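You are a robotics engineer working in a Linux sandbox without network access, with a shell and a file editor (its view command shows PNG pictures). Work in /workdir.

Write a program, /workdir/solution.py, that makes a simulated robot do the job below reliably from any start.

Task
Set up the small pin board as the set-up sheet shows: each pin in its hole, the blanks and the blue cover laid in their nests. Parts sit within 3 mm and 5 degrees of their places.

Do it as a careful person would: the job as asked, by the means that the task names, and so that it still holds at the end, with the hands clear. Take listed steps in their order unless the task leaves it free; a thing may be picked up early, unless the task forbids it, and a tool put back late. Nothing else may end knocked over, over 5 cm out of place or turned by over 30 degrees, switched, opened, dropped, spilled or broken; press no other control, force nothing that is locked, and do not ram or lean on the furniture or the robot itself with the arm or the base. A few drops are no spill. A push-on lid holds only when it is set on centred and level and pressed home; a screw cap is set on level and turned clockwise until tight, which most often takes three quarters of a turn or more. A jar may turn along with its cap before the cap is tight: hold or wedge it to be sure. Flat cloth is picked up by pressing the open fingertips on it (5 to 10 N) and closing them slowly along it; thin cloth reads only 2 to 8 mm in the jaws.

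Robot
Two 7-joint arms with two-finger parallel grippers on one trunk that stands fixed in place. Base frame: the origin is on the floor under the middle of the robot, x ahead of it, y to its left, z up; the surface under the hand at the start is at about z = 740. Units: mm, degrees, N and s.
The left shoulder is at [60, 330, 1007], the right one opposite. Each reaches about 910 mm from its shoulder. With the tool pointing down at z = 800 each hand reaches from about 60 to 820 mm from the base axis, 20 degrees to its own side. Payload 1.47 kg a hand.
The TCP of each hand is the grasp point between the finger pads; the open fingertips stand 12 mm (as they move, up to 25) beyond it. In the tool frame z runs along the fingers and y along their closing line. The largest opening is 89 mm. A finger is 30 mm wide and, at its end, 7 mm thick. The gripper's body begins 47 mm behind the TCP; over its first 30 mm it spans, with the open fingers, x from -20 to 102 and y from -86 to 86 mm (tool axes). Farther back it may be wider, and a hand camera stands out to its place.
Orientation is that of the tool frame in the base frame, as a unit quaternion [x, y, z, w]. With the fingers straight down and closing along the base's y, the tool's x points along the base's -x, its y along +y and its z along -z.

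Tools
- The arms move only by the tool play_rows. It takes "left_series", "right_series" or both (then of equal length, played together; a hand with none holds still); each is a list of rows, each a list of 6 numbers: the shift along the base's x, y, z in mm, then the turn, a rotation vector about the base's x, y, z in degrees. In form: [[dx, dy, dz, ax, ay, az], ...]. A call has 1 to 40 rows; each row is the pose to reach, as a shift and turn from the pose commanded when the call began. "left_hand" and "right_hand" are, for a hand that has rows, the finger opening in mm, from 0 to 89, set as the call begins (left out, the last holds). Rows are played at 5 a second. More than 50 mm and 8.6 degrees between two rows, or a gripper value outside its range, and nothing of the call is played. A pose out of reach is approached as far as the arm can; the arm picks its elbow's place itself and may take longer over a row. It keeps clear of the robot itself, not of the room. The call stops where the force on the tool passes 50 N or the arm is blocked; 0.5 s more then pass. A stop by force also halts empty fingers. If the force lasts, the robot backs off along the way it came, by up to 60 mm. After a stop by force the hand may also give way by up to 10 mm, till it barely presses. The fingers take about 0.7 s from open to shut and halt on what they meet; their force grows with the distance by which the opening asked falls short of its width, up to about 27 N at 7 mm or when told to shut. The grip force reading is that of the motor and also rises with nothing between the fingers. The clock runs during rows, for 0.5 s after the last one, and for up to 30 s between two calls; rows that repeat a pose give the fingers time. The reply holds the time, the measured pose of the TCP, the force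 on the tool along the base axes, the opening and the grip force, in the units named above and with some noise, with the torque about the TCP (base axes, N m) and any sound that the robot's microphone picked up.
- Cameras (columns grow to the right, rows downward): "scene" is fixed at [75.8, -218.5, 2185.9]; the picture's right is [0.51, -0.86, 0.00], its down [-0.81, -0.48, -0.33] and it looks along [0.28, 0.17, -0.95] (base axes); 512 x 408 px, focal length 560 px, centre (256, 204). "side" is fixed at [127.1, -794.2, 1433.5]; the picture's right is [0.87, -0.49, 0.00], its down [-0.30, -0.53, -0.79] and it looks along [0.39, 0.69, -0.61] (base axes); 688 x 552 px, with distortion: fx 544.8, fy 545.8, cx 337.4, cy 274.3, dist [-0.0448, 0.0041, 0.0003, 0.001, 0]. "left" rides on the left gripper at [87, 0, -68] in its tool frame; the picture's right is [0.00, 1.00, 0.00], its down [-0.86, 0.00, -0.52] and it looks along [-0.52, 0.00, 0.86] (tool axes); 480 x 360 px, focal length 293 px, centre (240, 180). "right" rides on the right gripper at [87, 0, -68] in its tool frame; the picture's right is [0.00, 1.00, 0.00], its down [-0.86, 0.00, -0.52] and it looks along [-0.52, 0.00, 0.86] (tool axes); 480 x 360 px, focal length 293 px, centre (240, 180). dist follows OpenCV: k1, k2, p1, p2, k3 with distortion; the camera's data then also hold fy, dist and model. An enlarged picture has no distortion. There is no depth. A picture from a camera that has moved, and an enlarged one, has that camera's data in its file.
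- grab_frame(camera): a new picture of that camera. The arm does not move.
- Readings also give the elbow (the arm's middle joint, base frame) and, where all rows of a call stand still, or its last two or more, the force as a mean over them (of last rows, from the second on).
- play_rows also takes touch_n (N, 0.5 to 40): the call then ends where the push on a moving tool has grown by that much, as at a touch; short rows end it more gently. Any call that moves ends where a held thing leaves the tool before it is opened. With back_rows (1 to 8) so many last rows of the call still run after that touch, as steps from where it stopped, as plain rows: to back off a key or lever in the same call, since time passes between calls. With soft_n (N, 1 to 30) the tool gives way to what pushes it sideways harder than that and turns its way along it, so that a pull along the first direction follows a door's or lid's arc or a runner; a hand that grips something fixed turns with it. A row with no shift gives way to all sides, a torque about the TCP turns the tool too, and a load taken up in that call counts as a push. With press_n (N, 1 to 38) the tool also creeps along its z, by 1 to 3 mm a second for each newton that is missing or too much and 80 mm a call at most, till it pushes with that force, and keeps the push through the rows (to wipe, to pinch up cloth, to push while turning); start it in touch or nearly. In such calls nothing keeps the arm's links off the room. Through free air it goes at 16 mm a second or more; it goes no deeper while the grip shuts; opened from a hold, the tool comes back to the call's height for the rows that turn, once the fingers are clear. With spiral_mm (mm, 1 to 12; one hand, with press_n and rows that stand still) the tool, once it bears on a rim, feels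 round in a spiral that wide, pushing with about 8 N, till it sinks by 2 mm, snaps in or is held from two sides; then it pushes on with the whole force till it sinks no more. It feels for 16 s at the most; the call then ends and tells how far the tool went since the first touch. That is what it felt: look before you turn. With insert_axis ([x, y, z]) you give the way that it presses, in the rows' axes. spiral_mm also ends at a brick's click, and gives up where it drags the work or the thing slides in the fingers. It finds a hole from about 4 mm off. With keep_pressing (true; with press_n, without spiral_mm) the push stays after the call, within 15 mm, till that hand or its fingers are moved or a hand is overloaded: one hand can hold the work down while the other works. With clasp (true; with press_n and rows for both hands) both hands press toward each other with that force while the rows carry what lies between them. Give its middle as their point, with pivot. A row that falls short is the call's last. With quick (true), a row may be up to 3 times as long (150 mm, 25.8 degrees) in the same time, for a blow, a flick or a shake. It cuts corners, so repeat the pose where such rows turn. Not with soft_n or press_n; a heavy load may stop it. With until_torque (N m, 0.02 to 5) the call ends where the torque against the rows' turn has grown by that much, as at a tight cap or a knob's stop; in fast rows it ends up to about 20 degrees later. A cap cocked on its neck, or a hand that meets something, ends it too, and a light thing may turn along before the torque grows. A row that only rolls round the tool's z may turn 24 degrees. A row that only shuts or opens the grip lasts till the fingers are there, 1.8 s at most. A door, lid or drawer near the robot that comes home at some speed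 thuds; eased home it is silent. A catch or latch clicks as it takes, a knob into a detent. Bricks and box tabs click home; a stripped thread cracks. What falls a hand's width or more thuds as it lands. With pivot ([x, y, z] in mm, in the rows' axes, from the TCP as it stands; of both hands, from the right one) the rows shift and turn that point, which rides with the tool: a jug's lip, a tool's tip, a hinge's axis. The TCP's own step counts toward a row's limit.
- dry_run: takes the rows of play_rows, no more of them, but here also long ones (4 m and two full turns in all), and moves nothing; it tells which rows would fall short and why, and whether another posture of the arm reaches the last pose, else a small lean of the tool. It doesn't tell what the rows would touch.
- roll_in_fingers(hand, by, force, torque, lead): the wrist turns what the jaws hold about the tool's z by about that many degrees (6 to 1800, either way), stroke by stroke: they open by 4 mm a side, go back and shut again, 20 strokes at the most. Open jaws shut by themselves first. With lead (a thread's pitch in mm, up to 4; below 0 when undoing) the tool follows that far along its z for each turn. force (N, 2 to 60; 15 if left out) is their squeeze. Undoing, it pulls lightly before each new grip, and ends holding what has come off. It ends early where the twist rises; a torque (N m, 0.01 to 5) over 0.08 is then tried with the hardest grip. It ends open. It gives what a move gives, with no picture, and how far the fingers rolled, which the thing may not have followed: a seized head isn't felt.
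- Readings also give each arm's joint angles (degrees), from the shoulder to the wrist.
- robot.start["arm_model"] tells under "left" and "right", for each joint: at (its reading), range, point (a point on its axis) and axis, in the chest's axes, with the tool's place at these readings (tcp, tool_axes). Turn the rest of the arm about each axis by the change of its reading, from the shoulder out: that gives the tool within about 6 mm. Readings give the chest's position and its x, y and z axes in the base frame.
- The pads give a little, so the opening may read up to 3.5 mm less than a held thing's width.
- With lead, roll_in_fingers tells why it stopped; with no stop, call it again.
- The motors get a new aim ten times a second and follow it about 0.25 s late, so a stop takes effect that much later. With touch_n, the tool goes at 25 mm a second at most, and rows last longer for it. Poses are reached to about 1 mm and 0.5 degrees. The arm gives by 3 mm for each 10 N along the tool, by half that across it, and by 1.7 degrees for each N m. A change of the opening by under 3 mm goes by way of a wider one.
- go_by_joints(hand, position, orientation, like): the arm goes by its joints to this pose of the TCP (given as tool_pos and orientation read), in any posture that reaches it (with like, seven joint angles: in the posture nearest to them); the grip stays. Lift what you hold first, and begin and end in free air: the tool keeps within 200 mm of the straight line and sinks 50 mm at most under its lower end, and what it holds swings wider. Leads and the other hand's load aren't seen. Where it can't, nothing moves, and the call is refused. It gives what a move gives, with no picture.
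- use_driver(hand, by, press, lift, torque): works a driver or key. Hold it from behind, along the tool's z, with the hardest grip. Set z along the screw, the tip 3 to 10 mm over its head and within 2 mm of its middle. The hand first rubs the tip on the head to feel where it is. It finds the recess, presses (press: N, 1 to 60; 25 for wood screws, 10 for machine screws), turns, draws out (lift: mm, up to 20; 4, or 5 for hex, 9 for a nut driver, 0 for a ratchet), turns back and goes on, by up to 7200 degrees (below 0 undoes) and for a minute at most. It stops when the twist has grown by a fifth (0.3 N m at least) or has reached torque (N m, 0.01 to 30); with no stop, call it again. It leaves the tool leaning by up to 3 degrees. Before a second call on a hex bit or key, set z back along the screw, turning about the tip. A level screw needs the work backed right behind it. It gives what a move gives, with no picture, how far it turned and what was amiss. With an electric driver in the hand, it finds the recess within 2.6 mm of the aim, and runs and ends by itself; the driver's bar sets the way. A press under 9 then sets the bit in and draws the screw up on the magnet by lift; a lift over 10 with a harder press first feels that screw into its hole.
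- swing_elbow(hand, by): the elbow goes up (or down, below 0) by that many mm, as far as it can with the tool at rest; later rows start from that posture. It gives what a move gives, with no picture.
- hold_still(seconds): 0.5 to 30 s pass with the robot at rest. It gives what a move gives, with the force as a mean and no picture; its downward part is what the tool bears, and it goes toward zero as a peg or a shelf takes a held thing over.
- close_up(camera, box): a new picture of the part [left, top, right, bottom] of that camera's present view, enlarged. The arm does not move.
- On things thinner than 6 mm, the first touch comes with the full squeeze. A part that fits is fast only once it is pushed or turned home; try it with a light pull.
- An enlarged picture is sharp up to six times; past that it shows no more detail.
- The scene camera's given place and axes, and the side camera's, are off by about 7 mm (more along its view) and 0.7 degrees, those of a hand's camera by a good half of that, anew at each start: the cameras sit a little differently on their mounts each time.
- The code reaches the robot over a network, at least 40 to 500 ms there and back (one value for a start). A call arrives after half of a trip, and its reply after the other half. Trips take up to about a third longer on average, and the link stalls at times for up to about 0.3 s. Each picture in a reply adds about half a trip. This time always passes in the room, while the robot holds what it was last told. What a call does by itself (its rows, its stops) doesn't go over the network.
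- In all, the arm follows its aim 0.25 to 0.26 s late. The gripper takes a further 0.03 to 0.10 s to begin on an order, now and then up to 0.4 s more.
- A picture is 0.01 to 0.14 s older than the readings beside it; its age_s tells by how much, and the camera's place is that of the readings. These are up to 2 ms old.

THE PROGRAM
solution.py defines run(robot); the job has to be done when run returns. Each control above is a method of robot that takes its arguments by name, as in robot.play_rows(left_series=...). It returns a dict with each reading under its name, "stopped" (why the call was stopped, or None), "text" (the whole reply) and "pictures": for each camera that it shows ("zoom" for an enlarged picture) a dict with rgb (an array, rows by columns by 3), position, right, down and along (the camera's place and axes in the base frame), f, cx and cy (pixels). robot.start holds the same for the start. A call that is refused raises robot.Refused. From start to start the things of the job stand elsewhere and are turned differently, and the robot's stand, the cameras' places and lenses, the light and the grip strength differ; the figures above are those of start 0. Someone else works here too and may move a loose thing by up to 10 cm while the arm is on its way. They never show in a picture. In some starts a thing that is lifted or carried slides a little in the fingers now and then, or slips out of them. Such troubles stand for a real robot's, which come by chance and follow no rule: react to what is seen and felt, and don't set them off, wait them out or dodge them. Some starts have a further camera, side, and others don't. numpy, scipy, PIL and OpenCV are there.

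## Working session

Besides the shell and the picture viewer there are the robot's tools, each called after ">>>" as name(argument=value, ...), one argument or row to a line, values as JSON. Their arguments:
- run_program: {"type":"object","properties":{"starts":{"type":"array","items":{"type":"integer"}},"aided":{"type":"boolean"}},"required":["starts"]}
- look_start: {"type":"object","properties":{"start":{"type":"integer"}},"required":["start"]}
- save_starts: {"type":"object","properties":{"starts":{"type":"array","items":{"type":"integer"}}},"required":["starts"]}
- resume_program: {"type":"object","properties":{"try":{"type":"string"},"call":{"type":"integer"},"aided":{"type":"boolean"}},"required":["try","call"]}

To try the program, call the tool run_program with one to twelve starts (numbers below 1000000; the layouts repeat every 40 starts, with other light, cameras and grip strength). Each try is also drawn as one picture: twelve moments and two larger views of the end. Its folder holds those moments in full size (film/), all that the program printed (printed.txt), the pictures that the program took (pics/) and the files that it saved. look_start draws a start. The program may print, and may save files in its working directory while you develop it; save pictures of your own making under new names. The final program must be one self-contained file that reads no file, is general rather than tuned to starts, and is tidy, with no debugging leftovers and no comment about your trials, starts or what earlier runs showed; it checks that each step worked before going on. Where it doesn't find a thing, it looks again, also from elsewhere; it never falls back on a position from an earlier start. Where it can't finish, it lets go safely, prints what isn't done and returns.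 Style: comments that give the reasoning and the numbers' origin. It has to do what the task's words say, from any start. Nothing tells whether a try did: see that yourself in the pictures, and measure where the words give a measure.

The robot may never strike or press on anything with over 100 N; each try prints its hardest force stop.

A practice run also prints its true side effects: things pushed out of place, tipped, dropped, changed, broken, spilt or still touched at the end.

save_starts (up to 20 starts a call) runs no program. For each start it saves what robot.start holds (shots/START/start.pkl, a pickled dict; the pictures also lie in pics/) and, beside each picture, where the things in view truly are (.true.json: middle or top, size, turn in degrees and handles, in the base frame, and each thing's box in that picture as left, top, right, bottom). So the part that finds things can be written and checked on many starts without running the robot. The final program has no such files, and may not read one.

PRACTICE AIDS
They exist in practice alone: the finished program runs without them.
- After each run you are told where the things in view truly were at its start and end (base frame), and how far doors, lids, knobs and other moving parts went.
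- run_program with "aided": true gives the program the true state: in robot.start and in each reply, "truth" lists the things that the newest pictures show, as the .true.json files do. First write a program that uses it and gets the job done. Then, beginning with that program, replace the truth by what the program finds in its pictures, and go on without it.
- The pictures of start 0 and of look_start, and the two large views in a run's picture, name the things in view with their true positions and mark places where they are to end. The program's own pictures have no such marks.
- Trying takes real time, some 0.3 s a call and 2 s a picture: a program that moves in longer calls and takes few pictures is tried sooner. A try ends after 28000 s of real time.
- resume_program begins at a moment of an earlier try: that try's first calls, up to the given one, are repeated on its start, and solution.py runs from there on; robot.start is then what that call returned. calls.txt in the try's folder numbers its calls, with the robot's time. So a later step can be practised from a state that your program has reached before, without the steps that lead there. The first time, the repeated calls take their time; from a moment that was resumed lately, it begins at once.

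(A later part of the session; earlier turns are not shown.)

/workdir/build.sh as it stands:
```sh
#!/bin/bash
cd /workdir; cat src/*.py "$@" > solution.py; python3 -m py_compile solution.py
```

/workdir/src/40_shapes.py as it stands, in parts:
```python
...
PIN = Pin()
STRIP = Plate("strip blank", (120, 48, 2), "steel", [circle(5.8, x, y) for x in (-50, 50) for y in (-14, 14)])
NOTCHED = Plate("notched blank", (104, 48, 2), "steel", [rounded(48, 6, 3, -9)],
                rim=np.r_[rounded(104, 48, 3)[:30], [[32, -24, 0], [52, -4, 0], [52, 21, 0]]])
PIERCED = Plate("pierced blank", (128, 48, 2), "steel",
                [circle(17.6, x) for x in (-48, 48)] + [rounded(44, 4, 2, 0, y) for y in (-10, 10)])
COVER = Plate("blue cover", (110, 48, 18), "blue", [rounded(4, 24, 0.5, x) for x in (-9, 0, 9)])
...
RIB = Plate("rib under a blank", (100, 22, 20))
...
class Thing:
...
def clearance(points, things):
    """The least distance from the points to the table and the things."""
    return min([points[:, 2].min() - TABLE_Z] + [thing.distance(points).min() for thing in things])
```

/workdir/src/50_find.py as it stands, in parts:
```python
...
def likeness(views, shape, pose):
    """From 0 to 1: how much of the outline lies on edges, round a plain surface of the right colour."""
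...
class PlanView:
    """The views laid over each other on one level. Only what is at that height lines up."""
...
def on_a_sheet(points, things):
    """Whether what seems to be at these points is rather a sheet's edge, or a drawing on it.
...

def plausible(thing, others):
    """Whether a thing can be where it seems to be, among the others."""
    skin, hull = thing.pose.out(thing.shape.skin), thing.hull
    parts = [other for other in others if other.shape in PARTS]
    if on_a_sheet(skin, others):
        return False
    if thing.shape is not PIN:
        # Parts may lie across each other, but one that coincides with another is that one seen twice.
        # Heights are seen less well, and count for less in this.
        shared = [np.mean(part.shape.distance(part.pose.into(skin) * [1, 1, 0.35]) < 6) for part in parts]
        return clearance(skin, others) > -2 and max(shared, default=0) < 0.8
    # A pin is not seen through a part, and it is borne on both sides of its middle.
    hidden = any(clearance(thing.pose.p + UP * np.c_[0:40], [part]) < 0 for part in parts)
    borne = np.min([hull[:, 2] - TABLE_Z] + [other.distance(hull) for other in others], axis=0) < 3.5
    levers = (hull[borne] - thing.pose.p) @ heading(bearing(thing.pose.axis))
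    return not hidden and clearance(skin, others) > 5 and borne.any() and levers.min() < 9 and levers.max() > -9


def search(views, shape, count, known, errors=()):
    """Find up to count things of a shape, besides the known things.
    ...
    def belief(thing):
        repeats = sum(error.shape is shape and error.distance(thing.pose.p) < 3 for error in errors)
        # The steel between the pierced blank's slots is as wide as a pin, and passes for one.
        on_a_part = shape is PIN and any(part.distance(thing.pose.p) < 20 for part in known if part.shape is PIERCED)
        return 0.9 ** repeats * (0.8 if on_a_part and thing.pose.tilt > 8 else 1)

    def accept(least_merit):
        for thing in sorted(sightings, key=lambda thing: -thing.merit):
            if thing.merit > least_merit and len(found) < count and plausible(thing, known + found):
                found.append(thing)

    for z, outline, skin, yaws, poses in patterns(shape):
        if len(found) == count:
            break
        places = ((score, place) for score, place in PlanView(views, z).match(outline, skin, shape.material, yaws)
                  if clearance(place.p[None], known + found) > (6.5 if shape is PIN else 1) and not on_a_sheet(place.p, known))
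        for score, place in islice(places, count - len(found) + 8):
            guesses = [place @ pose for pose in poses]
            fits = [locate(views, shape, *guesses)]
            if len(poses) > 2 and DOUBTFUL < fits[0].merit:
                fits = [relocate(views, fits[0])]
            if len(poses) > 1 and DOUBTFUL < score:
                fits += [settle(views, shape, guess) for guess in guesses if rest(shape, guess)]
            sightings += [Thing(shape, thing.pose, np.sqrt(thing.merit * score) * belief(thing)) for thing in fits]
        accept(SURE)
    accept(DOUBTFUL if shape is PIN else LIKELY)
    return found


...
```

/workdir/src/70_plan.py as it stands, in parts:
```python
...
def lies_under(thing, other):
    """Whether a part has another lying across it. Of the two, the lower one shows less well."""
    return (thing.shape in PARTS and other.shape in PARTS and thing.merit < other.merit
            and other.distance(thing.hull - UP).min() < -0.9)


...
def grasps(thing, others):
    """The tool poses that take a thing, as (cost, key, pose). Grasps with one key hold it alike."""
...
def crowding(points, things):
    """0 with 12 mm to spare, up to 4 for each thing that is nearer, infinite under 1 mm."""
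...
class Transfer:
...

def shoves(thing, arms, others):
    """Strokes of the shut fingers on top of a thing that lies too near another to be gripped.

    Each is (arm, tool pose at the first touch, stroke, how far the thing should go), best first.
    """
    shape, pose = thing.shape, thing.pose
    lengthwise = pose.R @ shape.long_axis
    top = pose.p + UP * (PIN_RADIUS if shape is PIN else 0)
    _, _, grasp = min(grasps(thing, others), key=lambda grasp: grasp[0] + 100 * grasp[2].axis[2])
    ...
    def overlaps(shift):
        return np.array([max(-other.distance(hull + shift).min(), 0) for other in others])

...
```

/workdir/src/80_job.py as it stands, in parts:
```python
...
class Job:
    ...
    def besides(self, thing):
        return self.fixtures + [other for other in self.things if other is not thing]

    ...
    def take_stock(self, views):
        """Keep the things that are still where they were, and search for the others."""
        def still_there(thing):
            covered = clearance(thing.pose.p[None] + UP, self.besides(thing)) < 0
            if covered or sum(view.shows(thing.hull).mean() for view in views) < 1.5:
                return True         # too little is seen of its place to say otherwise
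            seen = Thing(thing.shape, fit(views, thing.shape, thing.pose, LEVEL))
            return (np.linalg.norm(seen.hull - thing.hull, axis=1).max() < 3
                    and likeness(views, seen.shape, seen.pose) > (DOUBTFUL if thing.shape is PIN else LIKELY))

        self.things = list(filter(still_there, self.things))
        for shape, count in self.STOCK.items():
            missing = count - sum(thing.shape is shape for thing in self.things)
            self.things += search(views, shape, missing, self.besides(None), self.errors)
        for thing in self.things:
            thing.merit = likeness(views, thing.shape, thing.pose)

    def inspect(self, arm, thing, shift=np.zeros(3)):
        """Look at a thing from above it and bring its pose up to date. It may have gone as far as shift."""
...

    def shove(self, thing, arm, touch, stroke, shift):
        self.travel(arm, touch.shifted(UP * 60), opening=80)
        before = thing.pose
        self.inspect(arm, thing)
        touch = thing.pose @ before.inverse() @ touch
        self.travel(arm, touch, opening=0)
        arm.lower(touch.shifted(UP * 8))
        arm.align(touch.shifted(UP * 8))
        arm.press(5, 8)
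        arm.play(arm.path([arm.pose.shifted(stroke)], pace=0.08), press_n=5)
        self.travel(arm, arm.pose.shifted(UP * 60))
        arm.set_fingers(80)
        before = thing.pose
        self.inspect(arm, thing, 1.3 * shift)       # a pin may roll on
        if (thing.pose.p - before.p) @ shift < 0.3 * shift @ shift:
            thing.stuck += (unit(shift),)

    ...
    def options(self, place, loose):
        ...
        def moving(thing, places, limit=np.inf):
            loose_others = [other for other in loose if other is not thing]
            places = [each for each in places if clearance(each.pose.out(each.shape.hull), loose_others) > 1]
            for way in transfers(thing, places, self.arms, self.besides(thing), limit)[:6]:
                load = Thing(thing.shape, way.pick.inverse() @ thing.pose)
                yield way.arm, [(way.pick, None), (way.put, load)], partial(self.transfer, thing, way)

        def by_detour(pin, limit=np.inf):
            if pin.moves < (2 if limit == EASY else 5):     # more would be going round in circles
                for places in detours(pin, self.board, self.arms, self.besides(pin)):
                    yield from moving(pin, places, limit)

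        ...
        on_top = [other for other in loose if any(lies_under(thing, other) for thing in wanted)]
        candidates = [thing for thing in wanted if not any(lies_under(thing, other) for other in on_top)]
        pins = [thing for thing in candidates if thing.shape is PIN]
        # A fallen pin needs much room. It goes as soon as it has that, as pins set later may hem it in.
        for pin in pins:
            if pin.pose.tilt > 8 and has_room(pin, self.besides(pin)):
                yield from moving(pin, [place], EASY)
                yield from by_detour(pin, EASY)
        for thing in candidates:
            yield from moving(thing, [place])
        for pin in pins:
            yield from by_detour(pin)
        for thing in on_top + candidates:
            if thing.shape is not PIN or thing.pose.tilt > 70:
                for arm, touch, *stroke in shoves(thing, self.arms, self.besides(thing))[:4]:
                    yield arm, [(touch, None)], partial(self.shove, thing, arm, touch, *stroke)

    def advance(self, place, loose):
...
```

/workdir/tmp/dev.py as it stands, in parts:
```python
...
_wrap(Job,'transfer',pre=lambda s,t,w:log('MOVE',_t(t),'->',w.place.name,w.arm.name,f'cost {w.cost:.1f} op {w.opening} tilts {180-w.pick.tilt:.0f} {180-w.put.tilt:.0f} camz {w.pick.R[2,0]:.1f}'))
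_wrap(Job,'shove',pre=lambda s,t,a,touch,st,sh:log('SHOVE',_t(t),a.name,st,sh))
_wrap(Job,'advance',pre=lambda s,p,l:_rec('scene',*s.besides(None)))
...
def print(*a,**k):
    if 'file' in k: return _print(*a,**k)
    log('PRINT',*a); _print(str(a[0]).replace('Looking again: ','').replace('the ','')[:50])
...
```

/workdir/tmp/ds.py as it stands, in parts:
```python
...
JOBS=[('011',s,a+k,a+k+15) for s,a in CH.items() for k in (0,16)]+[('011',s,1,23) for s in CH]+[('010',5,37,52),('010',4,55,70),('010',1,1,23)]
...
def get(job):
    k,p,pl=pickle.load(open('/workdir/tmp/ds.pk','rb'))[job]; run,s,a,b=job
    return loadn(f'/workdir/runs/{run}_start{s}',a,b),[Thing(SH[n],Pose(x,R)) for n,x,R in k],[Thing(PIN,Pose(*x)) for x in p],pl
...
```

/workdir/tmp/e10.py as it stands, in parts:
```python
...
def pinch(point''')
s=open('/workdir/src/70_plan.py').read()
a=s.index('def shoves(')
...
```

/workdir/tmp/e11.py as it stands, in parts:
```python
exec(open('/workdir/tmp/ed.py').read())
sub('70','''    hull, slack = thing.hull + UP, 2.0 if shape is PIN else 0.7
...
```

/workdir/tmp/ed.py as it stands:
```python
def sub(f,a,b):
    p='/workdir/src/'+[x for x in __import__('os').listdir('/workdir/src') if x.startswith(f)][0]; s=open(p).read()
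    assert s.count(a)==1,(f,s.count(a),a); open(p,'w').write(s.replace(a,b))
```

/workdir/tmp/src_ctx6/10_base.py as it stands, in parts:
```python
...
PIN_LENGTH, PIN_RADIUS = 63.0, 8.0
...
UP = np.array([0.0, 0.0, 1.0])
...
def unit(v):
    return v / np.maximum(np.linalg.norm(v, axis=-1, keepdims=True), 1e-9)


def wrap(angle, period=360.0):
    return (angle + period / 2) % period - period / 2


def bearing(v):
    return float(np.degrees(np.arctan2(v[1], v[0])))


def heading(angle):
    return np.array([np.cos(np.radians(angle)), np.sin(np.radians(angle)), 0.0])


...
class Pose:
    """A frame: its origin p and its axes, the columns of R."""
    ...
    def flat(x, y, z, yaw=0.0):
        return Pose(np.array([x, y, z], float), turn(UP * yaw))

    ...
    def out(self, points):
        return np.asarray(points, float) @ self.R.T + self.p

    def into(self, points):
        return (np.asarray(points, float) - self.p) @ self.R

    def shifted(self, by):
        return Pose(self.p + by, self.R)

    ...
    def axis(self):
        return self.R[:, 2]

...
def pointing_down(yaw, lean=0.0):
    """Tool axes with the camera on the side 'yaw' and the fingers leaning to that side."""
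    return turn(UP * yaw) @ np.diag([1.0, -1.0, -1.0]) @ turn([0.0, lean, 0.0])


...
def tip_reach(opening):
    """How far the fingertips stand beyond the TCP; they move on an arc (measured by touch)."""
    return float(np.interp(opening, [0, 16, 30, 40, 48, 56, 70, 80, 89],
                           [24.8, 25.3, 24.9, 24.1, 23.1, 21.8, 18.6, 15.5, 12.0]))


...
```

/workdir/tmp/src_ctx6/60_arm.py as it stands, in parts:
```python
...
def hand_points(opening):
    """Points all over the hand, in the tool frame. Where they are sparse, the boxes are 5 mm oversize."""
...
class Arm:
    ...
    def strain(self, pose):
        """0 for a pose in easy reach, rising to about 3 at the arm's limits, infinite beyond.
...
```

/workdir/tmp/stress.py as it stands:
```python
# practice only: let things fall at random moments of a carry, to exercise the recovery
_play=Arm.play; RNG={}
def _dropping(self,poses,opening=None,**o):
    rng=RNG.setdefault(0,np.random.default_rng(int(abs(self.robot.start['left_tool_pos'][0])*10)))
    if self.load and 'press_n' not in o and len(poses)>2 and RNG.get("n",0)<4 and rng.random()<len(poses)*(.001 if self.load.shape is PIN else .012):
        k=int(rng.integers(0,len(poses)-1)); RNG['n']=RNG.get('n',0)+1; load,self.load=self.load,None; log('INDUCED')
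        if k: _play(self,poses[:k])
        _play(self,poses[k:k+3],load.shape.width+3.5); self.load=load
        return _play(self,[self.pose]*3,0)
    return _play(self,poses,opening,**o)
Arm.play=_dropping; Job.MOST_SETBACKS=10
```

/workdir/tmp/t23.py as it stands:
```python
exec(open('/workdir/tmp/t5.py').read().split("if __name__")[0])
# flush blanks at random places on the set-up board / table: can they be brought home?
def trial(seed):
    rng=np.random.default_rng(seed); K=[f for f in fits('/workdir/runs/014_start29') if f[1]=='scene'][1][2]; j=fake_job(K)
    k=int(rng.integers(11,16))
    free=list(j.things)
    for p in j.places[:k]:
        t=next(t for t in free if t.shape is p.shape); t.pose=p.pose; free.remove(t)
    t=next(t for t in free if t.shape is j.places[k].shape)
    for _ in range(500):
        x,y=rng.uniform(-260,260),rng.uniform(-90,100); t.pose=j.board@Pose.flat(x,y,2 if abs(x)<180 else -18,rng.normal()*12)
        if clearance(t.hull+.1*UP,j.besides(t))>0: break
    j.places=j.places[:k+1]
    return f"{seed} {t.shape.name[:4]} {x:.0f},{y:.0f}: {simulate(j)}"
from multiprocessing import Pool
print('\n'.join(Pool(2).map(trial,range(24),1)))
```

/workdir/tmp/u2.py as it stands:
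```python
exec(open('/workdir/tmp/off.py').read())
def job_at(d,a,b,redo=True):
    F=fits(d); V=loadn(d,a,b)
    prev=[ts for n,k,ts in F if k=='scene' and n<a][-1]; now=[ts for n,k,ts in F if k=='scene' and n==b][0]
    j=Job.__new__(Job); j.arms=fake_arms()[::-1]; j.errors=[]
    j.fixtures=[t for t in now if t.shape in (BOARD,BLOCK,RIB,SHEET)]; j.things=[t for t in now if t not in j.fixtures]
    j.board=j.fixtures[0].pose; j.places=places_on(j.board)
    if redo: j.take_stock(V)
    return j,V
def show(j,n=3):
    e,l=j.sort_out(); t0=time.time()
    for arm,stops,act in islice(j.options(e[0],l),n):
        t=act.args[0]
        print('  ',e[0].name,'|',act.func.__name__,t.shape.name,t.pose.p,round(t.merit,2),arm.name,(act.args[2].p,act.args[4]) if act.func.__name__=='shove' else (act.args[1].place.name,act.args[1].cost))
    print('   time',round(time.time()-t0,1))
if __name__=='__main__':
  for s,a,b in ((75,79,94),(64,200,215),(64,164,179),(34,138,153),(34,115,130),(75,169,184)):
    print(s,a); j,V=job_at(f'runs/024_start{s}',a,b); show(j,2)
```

```bash
cd /workdir && cat > tmp/e12.py <<'E'
exec(open('/workdir/tmp/ed.py').read())
s=open('/workdir/src/70_plan.py').read()
a=s.index('def shoves(')
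s=s[:a]+'''def overlaps(thing, shift, others):
    """How deep a sliding thing runs into each of the others, at seven points of its way."""
    # Raised by half a blank's thickness, the hull is clear of the ground and meets other blanks.
    hull = thing.hull + UP
    return np.array([[max(-other.distance(hull + part).min(), 0) for other in others]
                     for part in np.linspace(0, shift, 7)])


def strokes(thing, drafts, arms, others):
    """Strokes of the shut fingers on top of a thing, as (arm, tool pose at the first touch, shift), best first.

    drafts are (cost, point to touch, shift, bearing of the fingers' width).
    """
    ways = []
    for (cost, point, shift, yaw), arm, spin in product(drafts, arms, (0, 180)):
        touch = Pose(point + UP * tip_reach(0), pointing_down(yaw + spin))
        cost += arm.strain(touch) + 3 * sum(unit(shift) @ way > 0.9 for way in thing.stuck)
        if cost == np.inf:
            continue
        # Pressed where it overhangs the board, a part would tip.
        ground = np.array([point, point + shift]) - UP * (point[2] - thing.hull[:, 2].min() + 9)
        if thing.shape is PIN or thing.pose.tilt > 0.1 or all(clearance(spot[None], others) < -8 for spot in ground):
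            ways.append((cost + crowding(touch.out(hand_points(0)), others) / 4, arm, touch, shift))
    return [way[1:] for way in sorted(ways, key=lambda way: way[0]) if way[0] < np.inf]


def shoves(thing, arms, others):
    """Strokes that bring a thing into the open, where it lies too near another to be gripped."""
    shape, pose = thing.shape, thing.pose
    lengthwise = pose.R @ shape.long_axis
    top = pose.p + UP * (PIN_RADIUS if shape is PIN else 0)
    _, _, grasp = min(grasps(thing, others), key=lambda grasp: grasp[0] + 100 * grasp[2].axis[2])
    hand = grasp.out(hand_points(shape.width + 7))
    slack = 2.0 if pose.tilt > 0.1 else 0.7         # how well the pose is known
    drafts = []
    for angle, distance in product(range(0, 360, 90 if shape is PIN else 45), (6, 10, 15, 22, 32, 45, 65, 90)):
        way = heading(bearing(lengthwise) + angle)
        depths = overlaps(thing, way * distance, others)
        if max((depths - depths[0]).max(), depths[-1].max()) > slack:
            continue
        cost = crowding(hand + way * distance, others) + distance / 8
        if shape is PIN and angle % 180:
            # A pin rolls half as far as the fingers go, and only as long as it stays under their tips.
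            drafts += [(cost - lead / 3, top - way * lead, 2 * way * min(distance, lead + 13), bearing(way))
                       for lead in (12, 6, 0, -3, -6, -9)]
        else:       # drawn by its front end, a part keeps its course best
            drafts += [(cost, top + lead * (way @ lengthwise) * lengthwise, way * distance, bearing(way))
                       for lead in ((0,) if shape is PIN or angle % 180 else (35, 0))]
    return strokes(thing, drafts, arms, others)


def nudges(part, place, arms, others):
    """Strokes that slide a part home from close by, where the pins leave no room to grip it.

    They go a little too far, so that the pins turn the part square.
    """
    shift = (place.pose.p - part.pose.p) * [1, 1, 0]
    depths = overlaps(Thing(part.shape, Pose(part.pose.p, place.pose.R)), shift, others)
    askew = max(abs(wrap(part.pose.yaw - place.pose.yaw, part.shape.symmetry)), 2 * part.pose.tilt)
    if np.linalg.norm(shift) > 60 or askew > 12 or (depths - depths[0]).max() > 0.7 or len(part.stuck) > 1:
        return []
    return strokes(part, [(0, part.pose.p, shift - 0.4 * place.leeway, place.pose.yaw + 90)], arms, others)


'''
open('/workdir/src/70_plan.py','w').write(s)
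sub('80','def shove(self, thing, arm, touch, stroke, shift):','def shove(self, thing, arm, touch, shift):')
sub('80','arm.pose.shifted(stroke)','arm.pose.shifted(shift)')
sub('80','''        self.inspect(arm, thing, 1.3 * shift)       # a pin may roll on
        if (thing.pose.p - before.p) @ shift < 0.3 * shift @ shift:''','''        self.inspect(arm, thing, shift)
        if (thing.pose.p - before.p) @ unit(shift) < max(0.2 * np.linalg.norm(shift), 1):''')
sub('80','''        for thing in candidates:
            yield from moving(thing, [place])
''','''        for thing in candidates:
            if np.any(place.leeway):
                yield from sliding(thing, nudges(thing, place, self.arms, self.besides(thing)))
            yield from moving(thing, [place])
''')
sub('80','''                for arm, touch, *stroke in shoves(thing, self.arms, self.besides(thing))[:4]:
                    yield arm, [(touch, None)], partial(self.shove, thing, arm, touch, *stroke)
''','''                yield from sliding(thing, shoves(thing, self.arms, self.besides(thing)))
''')
sub('80','''        def by_detour(pin''','''        def sliding(thing, ways):
            for arm, touch, shift in ways[:4]:
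                yield arm, [(touch, None)], partial(self.shove, thing, arm, touch, shift)

        def by_detour(pin''')
sub('80','''        self.things = list(filter(still_there, self.things))
        for shape, count in self.STOCK.items():
            missing = count - sum(thing.shape is shape for thing in self.things)
            self.things += search(views, shape, missing, self.besides(None), self.errors)
        for thing in self.things:
            thing.merit = likeness(views, thing.shape, thing.pose)
''','''        def missing(shape):
            return self.STOCK[shape] - sum(thing.shape is shape for thing in self.things)

        gone = [thing for thing in self.things if not still_there(thing)]
        self.things = [thing for thing in self.things if thing not in gone]
        for shape in self.STOCK:
            self.things += search(views, shape, missing(shape), self.besides(None), self.errors)
        for thing in self.things + gone:
            thing.merit = likeness(views, thing.shape, thing.pose)
        for thing in gone:      # a part that is nowhere else is under the one that has fallen on its place
            if missing(thing.shape) and any(lies_under(thing, other) for other in self.things):
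                self.things.append(thing)
''')
sub('50','''        # Parts may lie across each other, but one that coincides with another is that one seen twice.
        # Heights are seen less well, and count for less in this.
        shared = [np.mean(part.shape.distance(part.pose.into(skin) * [1, 1, 0.35]) < 6) for part in parts]
        return clearance(skin, others) > -2 and max(shared, default=0) < 0.8
''','''        return clearance(skin, others) > -2 and not any(seen_twice(thing, part) for part in parts)
''')
sub('50','''def plausible(''','''def seen_twice(part, other):
    """Parts may lie across each other, but one that coincides with another is that one seen again."""
    # Heights are seen least well, and count for less. A wrong shape fits only roughly.
    gaps = other.shape.distance(other.pose.into(part.hull) * [1, 1, 0.3])
    return gaps.max() < 4 if part.shape is other.shape else np.mean(gaps < 6) < 0 + 0


def plausible(''')
sub('50','np.mean(gaps < 6) < 0 + 0','np.mean(gaps < 8) > 0.7')
sub('50','''        places = ((score, place) for score, place in PlanView(views, z).match(outline, skin, shape.material, yaws)
                  if clearance(place.p[None], known + found) > (6.5 if shape is PIN else 1) and not on_a_sheet(place.p, known))
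        for score, place in islice(places, count - len(found) + 8):''','''        matches = PlanView(views, z).match(outline, skin, shape.material, yaws)
        for score, place in islice((match for match in matches if is_free(match[1].p)), count - len(found) + 8):''')
sub('50','''    def accept(least_merit):''','''    def is_free(spot):
        others = [other for other in known + found if shape is PIN or other.shape is not shape]     # blanks stack
        return clearance(spot[None], others) > (6.5 if shape is PIN else 1) and not on_a_sheet(spot, known)

    def accept(least_merit):''')
E
python3 tmp/e12.py && sed -i "s/lambda s,t,a,touch,st,sh:log('SHOVE',_t(t),a.name,st,sh)/lambda s,t,a,touch,sh:log('SHOVE',_t(t),a.name,sh)/" tmp/dev.py && sed -i 's/act.args\[4\]/act.args[3]/' tmp/u2.py && ./build.sh tmp/dev.py && cat tmp/t5.py | head -40; cat tmp/t15.py tmp/ds.py
```

```text
import os; os.environ['OMP_NUM_THREADS']='1'
exec(open('/workdir/tmp/off.py').read())
def tl(p): return round(180-p.tilt)
def fake_job(K):
    j=Job.__new__(Job); j.arms=fake_arms()[::-1]; j.board=K[0].pose; j.places=places_on(j.board)
    j.fixtures=[k for k in K if k.shape not in Job.STOCK]; j.things=[k for k in K if k.shape in Job.STOCK]; return j
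def simulate(j):
    o=[]
    for n in range(40):
        e,l=j.sort_out()
        if not e: break
        x=next(j.options(e[0],l),None)
        if not x: o.append('STUCK:'+e[0].name); j.places.remove(e[0]); continue
        a=x[2].args
        if len(a)==2: w=a[1]; o.append(f"{w.place.name[-2:] if 'in ' in w.place.name else w.place.name[:4]}{'' if w.place is e[0] else '*'}{w.arm.name[0]}{w.cost:.0f}"+(f'({tl(w.pick)},{tl(w.put)})' if tl(w.pick)+tl(w.put) else '')); a[0].pose=w.place.pose; a[0].moves+=1
        else: o.append(f'shove:{a[0].shape.name}{a[4][:2].round()}'); a[0].pose=a[0].pose.shifted(a[4])
    return ' '.join(o)
def one(d):
    F=[f for f in fits('/workdir/runs/'+d) if f[1]=='scene']; K=F[1][2]
    t0=time.time(); print(d[9:],simulate(fake_job(K)),f'{time.time()-t0:.0f}s',flush=True)
if __name__=='__main__':
    from multiprocessing import Pool
    Pool(2).map(one,sys.argv[1:],1)
exec(open('/workdir/tmp/ds.py').read())
def one(job):
    S,known,pins,pl=get(job); o=[]; rec=[]; t0=time.time()
    if job[2]==1: known=[k for k in known if k.shape is not RIB]
    for sh,n in ((PIERCED,1),(STRIP,2),(NOTCHED,2),(COVER,1)):
        r=search(S,sh,n,known); known+=r
        for t in r:
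            e=min([np.linalg.norm(t.pose.p-t.pose.axis-x['centre']) for x in pl if x['name']==sh.name]+[99*(sh is not COVER)])
            if t.merit<.6 or e>2: o.append(f'{sh.name[:3]} {t.merit:.2f}/{e:.0f}'); rec.append((sh.name,t.pose.p,t.pose.R,t.merit,e))
        if len(r)<n and not (sh is STRIP and len(r)==1 and job[2]>1 and job[0]=='011'): o.append(f'NO {sh.name[:3]}')
    r=search(S,PIN,11,known); E=[min(np.linalg.norm(t.pose.p-x.pose.p)+10*(t.pose.axis@x.pose.axis<0) for x in pins) for t in r]
    for t,e in zip(r,E):
        if t.merit<.5 or e>2: o.append(f'{t.merit:.2f}/{e:.0f}t{t.pose.tilt:.0f}'); rec.append(('pin',t.pose.p,t.pose.R,t.merit,e))
    for x in pins:
        if min(np.linalg.norm(t.pose.p-x.pose.p) for t in r)>8: o.append(f'MISS{x.pose.p.astype(int)}t{x.pose.tilt:.0f}'); rec.append(('pin',x.pose.p,x.pose.R,0,0))
    print(job[1:3],f'{time.time()-t0:.0f}s',' | '.join(o),flush=True); return job,rec
J=[JOBS[int(i)] for i in sys.argv[1:]] or JOBS[:16:2]+JOBS[16:]
with Pool(2) as p: pickle.dump(p.map(one,J,1),open('/workdir/tmp/t15.pk','wb'))
# dataset of surveys with true pin poses: JOBS, get(job)->(views, fixtures+plates known, true pins)
import os; os.environ['OMP_NUM_THREADS']='1'
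exec(open('/workdir/tmp/off.py').read()); cv2.setNumThreads(1)
from multiprocessing import Pool
JOBS=[('011',s,a+k,a+k+15) for s,a in CH.items() for k in (0,16)]+[('011',s,1,23) for s in CH]+[('010',5,37,52),('010',4,55,70),('010',1,1,23)]
def build(job):
    run,s,a,b=job; d=f'/workdir/runs/{run}_start{s}'; S=loadn(d,a,b); F=[f for f in fits(d) if f[1]=='scene']
    known=[t for t in F[1][2] if t.shape in (BOARD,BLOCK,SHEET,RIB)]
    T={}
    for v in S:
        for t in v.truth:
            if all(np.linalg.norm(np.subtract(t['centre'],c))>1.8 for c in T): T[tuple(t['centre'])]=t
    pins=[];plates=[]
    for c,t in T.items():
        c=np.array(c,float)
        if 'pin' in t['name']:
            tl=np.radians(t['tilt']); g=[pin_pose(c,np.sin(tl)*heading(y)+np.cos(tl)*UP) for y in (range(0,360,15) if t['tilt']>8 else [0])]
            g=[fit(S,PIN,x,(.3,.3,0,0,0,20)) for x in g]; p=max(g,key=lambda x:likeness(S,PIN,x)-.1*max(np.linalg.norm(x.p-c)-1,0)); pins.append(Thing(PIN,Pose(c,p.R)))
        elif 'blank' in t['name']: plates.append(t)
    return job,([(t.shape.name,t.pose.p,t.pose.R) for t in known],[(t.pose.p,t.pose.R) for t in pins],plates)
def get(job):
    k,p,pl=pickle.load(open('/workdir/tmp/ds.pk','rb'))[job]; run,s,a,b=job
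    return loadn(f'/workdir/runs/{run}_start{s}',a,b),[Thing(SH[n],Pose(x,R)) for n,x,R in k],[Thing(PIN,Pose(*x)) for x in p],pl
def rebuild():
    old=pickle.load(open('/workdir/tmp/ds.pk','rb')) if os.path.exists('/workdir/tmp/ds.pk') else {}
    with Pool(2) as p: old.update(p.map(build,[j for j in JOBS if j not in old],1))
    pickle.dump(old,open('/workdir/tmp/ds.pk','wb')); print([len(v[1]) for v in old.values()])
import re
def more_jobs():
    out=[]
    for d in sorted(glob.glob('/workdir/runs/01[234]_start*')):
        for a,b in re.findall(r'STOCK v (\d+) (\d+)',open(d+'/log.txt').read()):
            a,b=int(a),int(b)
            if b-a<15: continue
            T={(tuple(t['centre']),t['tilt']) for i in range(a,b+1) for t in pickle.load(open(f'{d}/v{i:03d}.pkl','rb'))['truth'] if 'pin' in t['name'] and t['tilt']>8}
            if T and (d[14:17],d[23:],T) not in [(o[0],str(o[1]),o[4]) for o in out]: out.append((d[14:17],int(d[23:]),a,b,T))
    return out
if os.path.exists('/workdir/tmp/jobs2.pk'): JOBS+=pickle.load(open('/workdir/tmp/jobs2.pk','rb'))
```

```bash
cd /workdir && python3 - <<'E'
s=open('tmp/t5.py').read()
s=s.replace("{a[4][:2].round()}'); a[0].pose=a[0].pose.shifted(a[4])","{a[3][:2].round()}'); a[0].pose=a[0].pose.shifted(a[3]*(.5 if a[0].shape is PIN and abs(unit(a[3])@a[0].pose.axis)<.5 else 1))")
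open('tmp/t5.py','w').write(s)
E
grep -h STOCK runs/025_start58/log.txt | head -3; cat > tmp/u3.py <<'E'
__name__='x'
exec(open('/workdir/tmp/u2.py').read())
for s,a,b in ((75,79,94),(34,138,153),(64,200,215)):
    print(s,a); j,V=job_at(f'runs/024_start{s}',a,b); show(j,1)
j,V=job_at('runs/024_start75',169,184,False)
g=[t for t in j.things if t.shape is STRIP and t.pose.p[1]>200]; j.things.remove(g[0]); j.errors=[Thing(STRIP,Pose.flat(600,-125,762,81))]*8; j.take_stock(V); print([(t.pose.p,t.merit) for t in j.things if t.shape is STRIP])
j,V=job_at('runs/025_start58',89,104,False); j.things=[t for t in j.things if t.shape is not NOTCHED]+[Thing(NOTCHED,j.places[13].pose)]; j.take_stock(V); print([(t.pose.p,t.merit) for t in j.things if t.shape is NOTCHED]); show(j,2)
E
python3 tmp/u3.py;  timeout 500 python3 tmp/t23.py 2>&1 | cut -c1-110 | tr '\n' ';'
```

```text
111 STOCK v 2 23 17 4 real 249
245 STOCK v 28 43 17 9 real 369
855 STOCK v 89 104 16 9 real 855
75 79
   second strip blank | shove strip blank [ 598.75 -128.74  762.  ] 0.93 right (array([ 593.72, -163.37,  786.8 ]), array([ -6.46, -44.53,   0.  ]))
   time 1.3
34 138
   second strip blank | shove strip blank [ 490.21 -306.65  756.88] 0.79 right (array([ 503.29, -274.19,  781.39]), array([16.82, 41.74,  0.  ]))
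   time 0.7
64 200
   strip blank | shove strip blank [ 555.04 -176.59  762.  ] 0.78 right (array([ 543.9 , -209.77,  786.8 ]), array([-28.63, -85.33,   0.  ]))
   time 1.1
[(array([638.26,  -8.41, 762.  ]), np.float64(0.7677193938152855)), (array([639.05, -20.21, 762.  ]), np.float64(0.5247762575616375))]
[(array([ 639.1 , -242.25,  762.  ]), np.float64(0.5423211340772174)), (array([ 635.41, -243.78,  762.  ]), np.float64(0.7233776453465928))]
   time 0.7
0 pier 164,-89: pierr3(15,15);1 notc -47,14: notcr2;2 pier 32,-61: pierr3(15,15);3 pier -57,8: shove:pierced blank[ -3. -45.] pierr3(15,15);4 notc 56,-18: shove:notched blank[ -2. -15.] secor8(15,15);5 notc 160,8: secol8(15,15);6 notc 91,-27: notcl13(15,15);7 pier -29,6: pierl7(15,15);8 notc -66,-70: shove:notched blank[-19.  10.] secol10(15,15);9 notc -8,-78: notcr7(15,15);10 notc 7,-64: secol8(15,15);11 stri -0,24: strir8(15,15);12 notc -42,-28: secol8(15,15);13 pier 9,-68: pierr3(15,15);14 stri -72,44: stril12(15,15);15 pier 164,-25: pierr4(15,15);16 notc -36,-72: notcr2;17 notc -176,16: shove:notched blank[-14.   4.] secol11(15,15);18 pier 56,14: shove:pierced blank[-23. -22.] pierr3(15,15);19 notc 20,-31: notcr2;20 pier -20,-67: pierl3(15,15);21 stri 27,-17: shove:strip blank[21. 24.] secor9(15,15);22 notc -156,-73: STUCK:second notched blank;23 stri -44,-24: strir7(15,15);
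```

```bash
cd /workdir && cat > tmp/e13.py <<'E'
exec(open('/workdir/tmp/ed.py').read())
sub('70','crowding(touch.out(hand_points(0)), others) / 4','crowding(touch.out(hand_points(0)) + 2 * UP, others) / 4')
sub('70','Pose(part.pose.p, place.pose.R)), shift, others)','Pose(part.pose.p, place.pose.R)), shift + 0.4 * place.leeway, others)')
sub('50','''        # The steel between the pierced blank's slots is as wide as a pin, and passes for one.
        on_a_part = shape is PIN and any(part.distance(thing.pose.p) < 20 for part in known if part.shape is PIERCED)
        return 0.9 ** repeats * (0.8 if on_a_part and thing.pose.tilt > 8 else 1)
''','''        # The steel between the pierced blank's slots passes for a lying pin, and a blank's long edges
        # for those of its twin on top of it.
        mimic = shape if shape is not PIN else PIERCED if thing.pose.tilt > 8 else None
        mimicked = any(other.shape is mimic and other.distance(thing.pose.p) < 20 for other in known + found)
        return 0.9 ** repeats * (0.8 if mimicked else 1)
''')
sub('50','''        for thing in sorted(sightings, key=lambda thing: -thing.merit):
            if thing.merit > least_merit and len(found) < count and plausible(thing, known + found):
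''','''        for thing in sorted(sightings, key=belief, reverse=True):
            if belief(thing) > least and len(found) < count and plausible(thing, known + found):
''')
sub('50','def accept(least_merit):','def accept(least):')
sub('50','return 0.9 ** repeats * (0.8','return thing.merit * 0.9 ** repeats * (0.8')
sub('50','np.sqrt(thing.merit * score) * belief(thing))','np.sqrt(thing.merit * score))')
E
python3 tmp/e13.py; python3 tmp/u3.py | tail -5; cat > tmp/u4.py <<'E'
exec(open('/workdir/tmp/ds.py').read())
def one(job):
    S,known,pins,pl=get(job); o=[]
    if job[2]<3: known=[k for k in known if k.shape is not RIB]
    for sh,n in ((PIERCED,1),(STRIP,2),(NOTCHED,2),(COVER,1)):
        r=search(S,sh,n,known); known+=r
        for t in r:
            e=min([np.linalg.norm(t.pose.p-t.pose.axis-x['centre']) for x in pl if x['name']==sh.name]+[99*(sh is not COVER)])
            if t.merit<.6 or e>2: o.append(f'{sh.name[:3]} {t.merit:.2f}/{e:.0f}')
        if len(r)<n: o.append(f'NO {sh.name[:3]} of {sum(x["name"]==sh.name for x in pl)}')
    if o: print(job[:3],' | '.join(o),flush=True)
with Pool(2) as p: p.map(one,JOBS[:16:2]+JOBS[16:],1)
E
./build.sh tmp/dev.py tmp/stress.py; timeout 570 python3 tmp/u4.py
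```

```text
[(array([638.26,  -8.41, 762.  ]), np.float64(0.7677193938152855))]
[(array([ 639.1 , -242.25,  762.  ]), np.float64(0.5423211340772174)), (array([ 635.41, -243.78,  762.  ]), np.float64(0.7233776453465928))]
   second notched blank | shove notched blank [ 635.41 -243.78  762.  ] 0.72 right (array([ 635.41, -243.78,  786.8 ]), array([5.09, 2.41, 0.  ]))
   second notched blank | shove notched blank [ 635.41 -243.78  762.  ] 0.72 right (array([ 635.41, -243.78,  786.8 ]), array([-64.96,   2.37,   0.  ]))
   time 0.8
('011', 47, 48) NO str of 2
('011', 50, 47) pie 0.79/2 | str 0.53/99 | NO not of 2
('011', 51, 76) NO str of 2
('011', 53, 47) str 0.50/99 | NO not of 2
('011', 54, 47) pie 0.77/2 | str 0.76/2 | str 0.50/99 | NO not of 2
('011', 56, 47) pie 0.53/0 | NO str of 2 | not 0.67/4 | blu 0.59/0
('011', 59, 51) str 0.52/2 | NO str of 2 | NO blu of 0
('011', 60, 47) NO pie of 1 | str 0.57/99 | str 0.53/0 | NO not of 2
Still running in the background as job /tmp/bash_jobs.1000/db288f411bc2 (pid 8931).
```

```bash
cd /workdir && head -8 tmp/t15.out | sed -E 's/ \| (MISS|0\.)[^|]*//g' | cut -c1-120; sleep 400; cat /tmp/bash_jobs.1000/db288f411bc2/stdout | tail -n +14
```

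```text
(47, 48) 69s 0.50/1t0| MISS[371 166 748]t90
(51, 76) 90s NO str
(16, 1) 53s 
(60, 47) 94s NO pie | str 0.57/99 | str 0.53/0 | NO not| 0.49/0t90
(17, 1) 60s 
(29, 58) 51s 0.57/11t87
(57, 1) 49s 0.49/1t49
(57, 52) 52s 0.46/1t50
```

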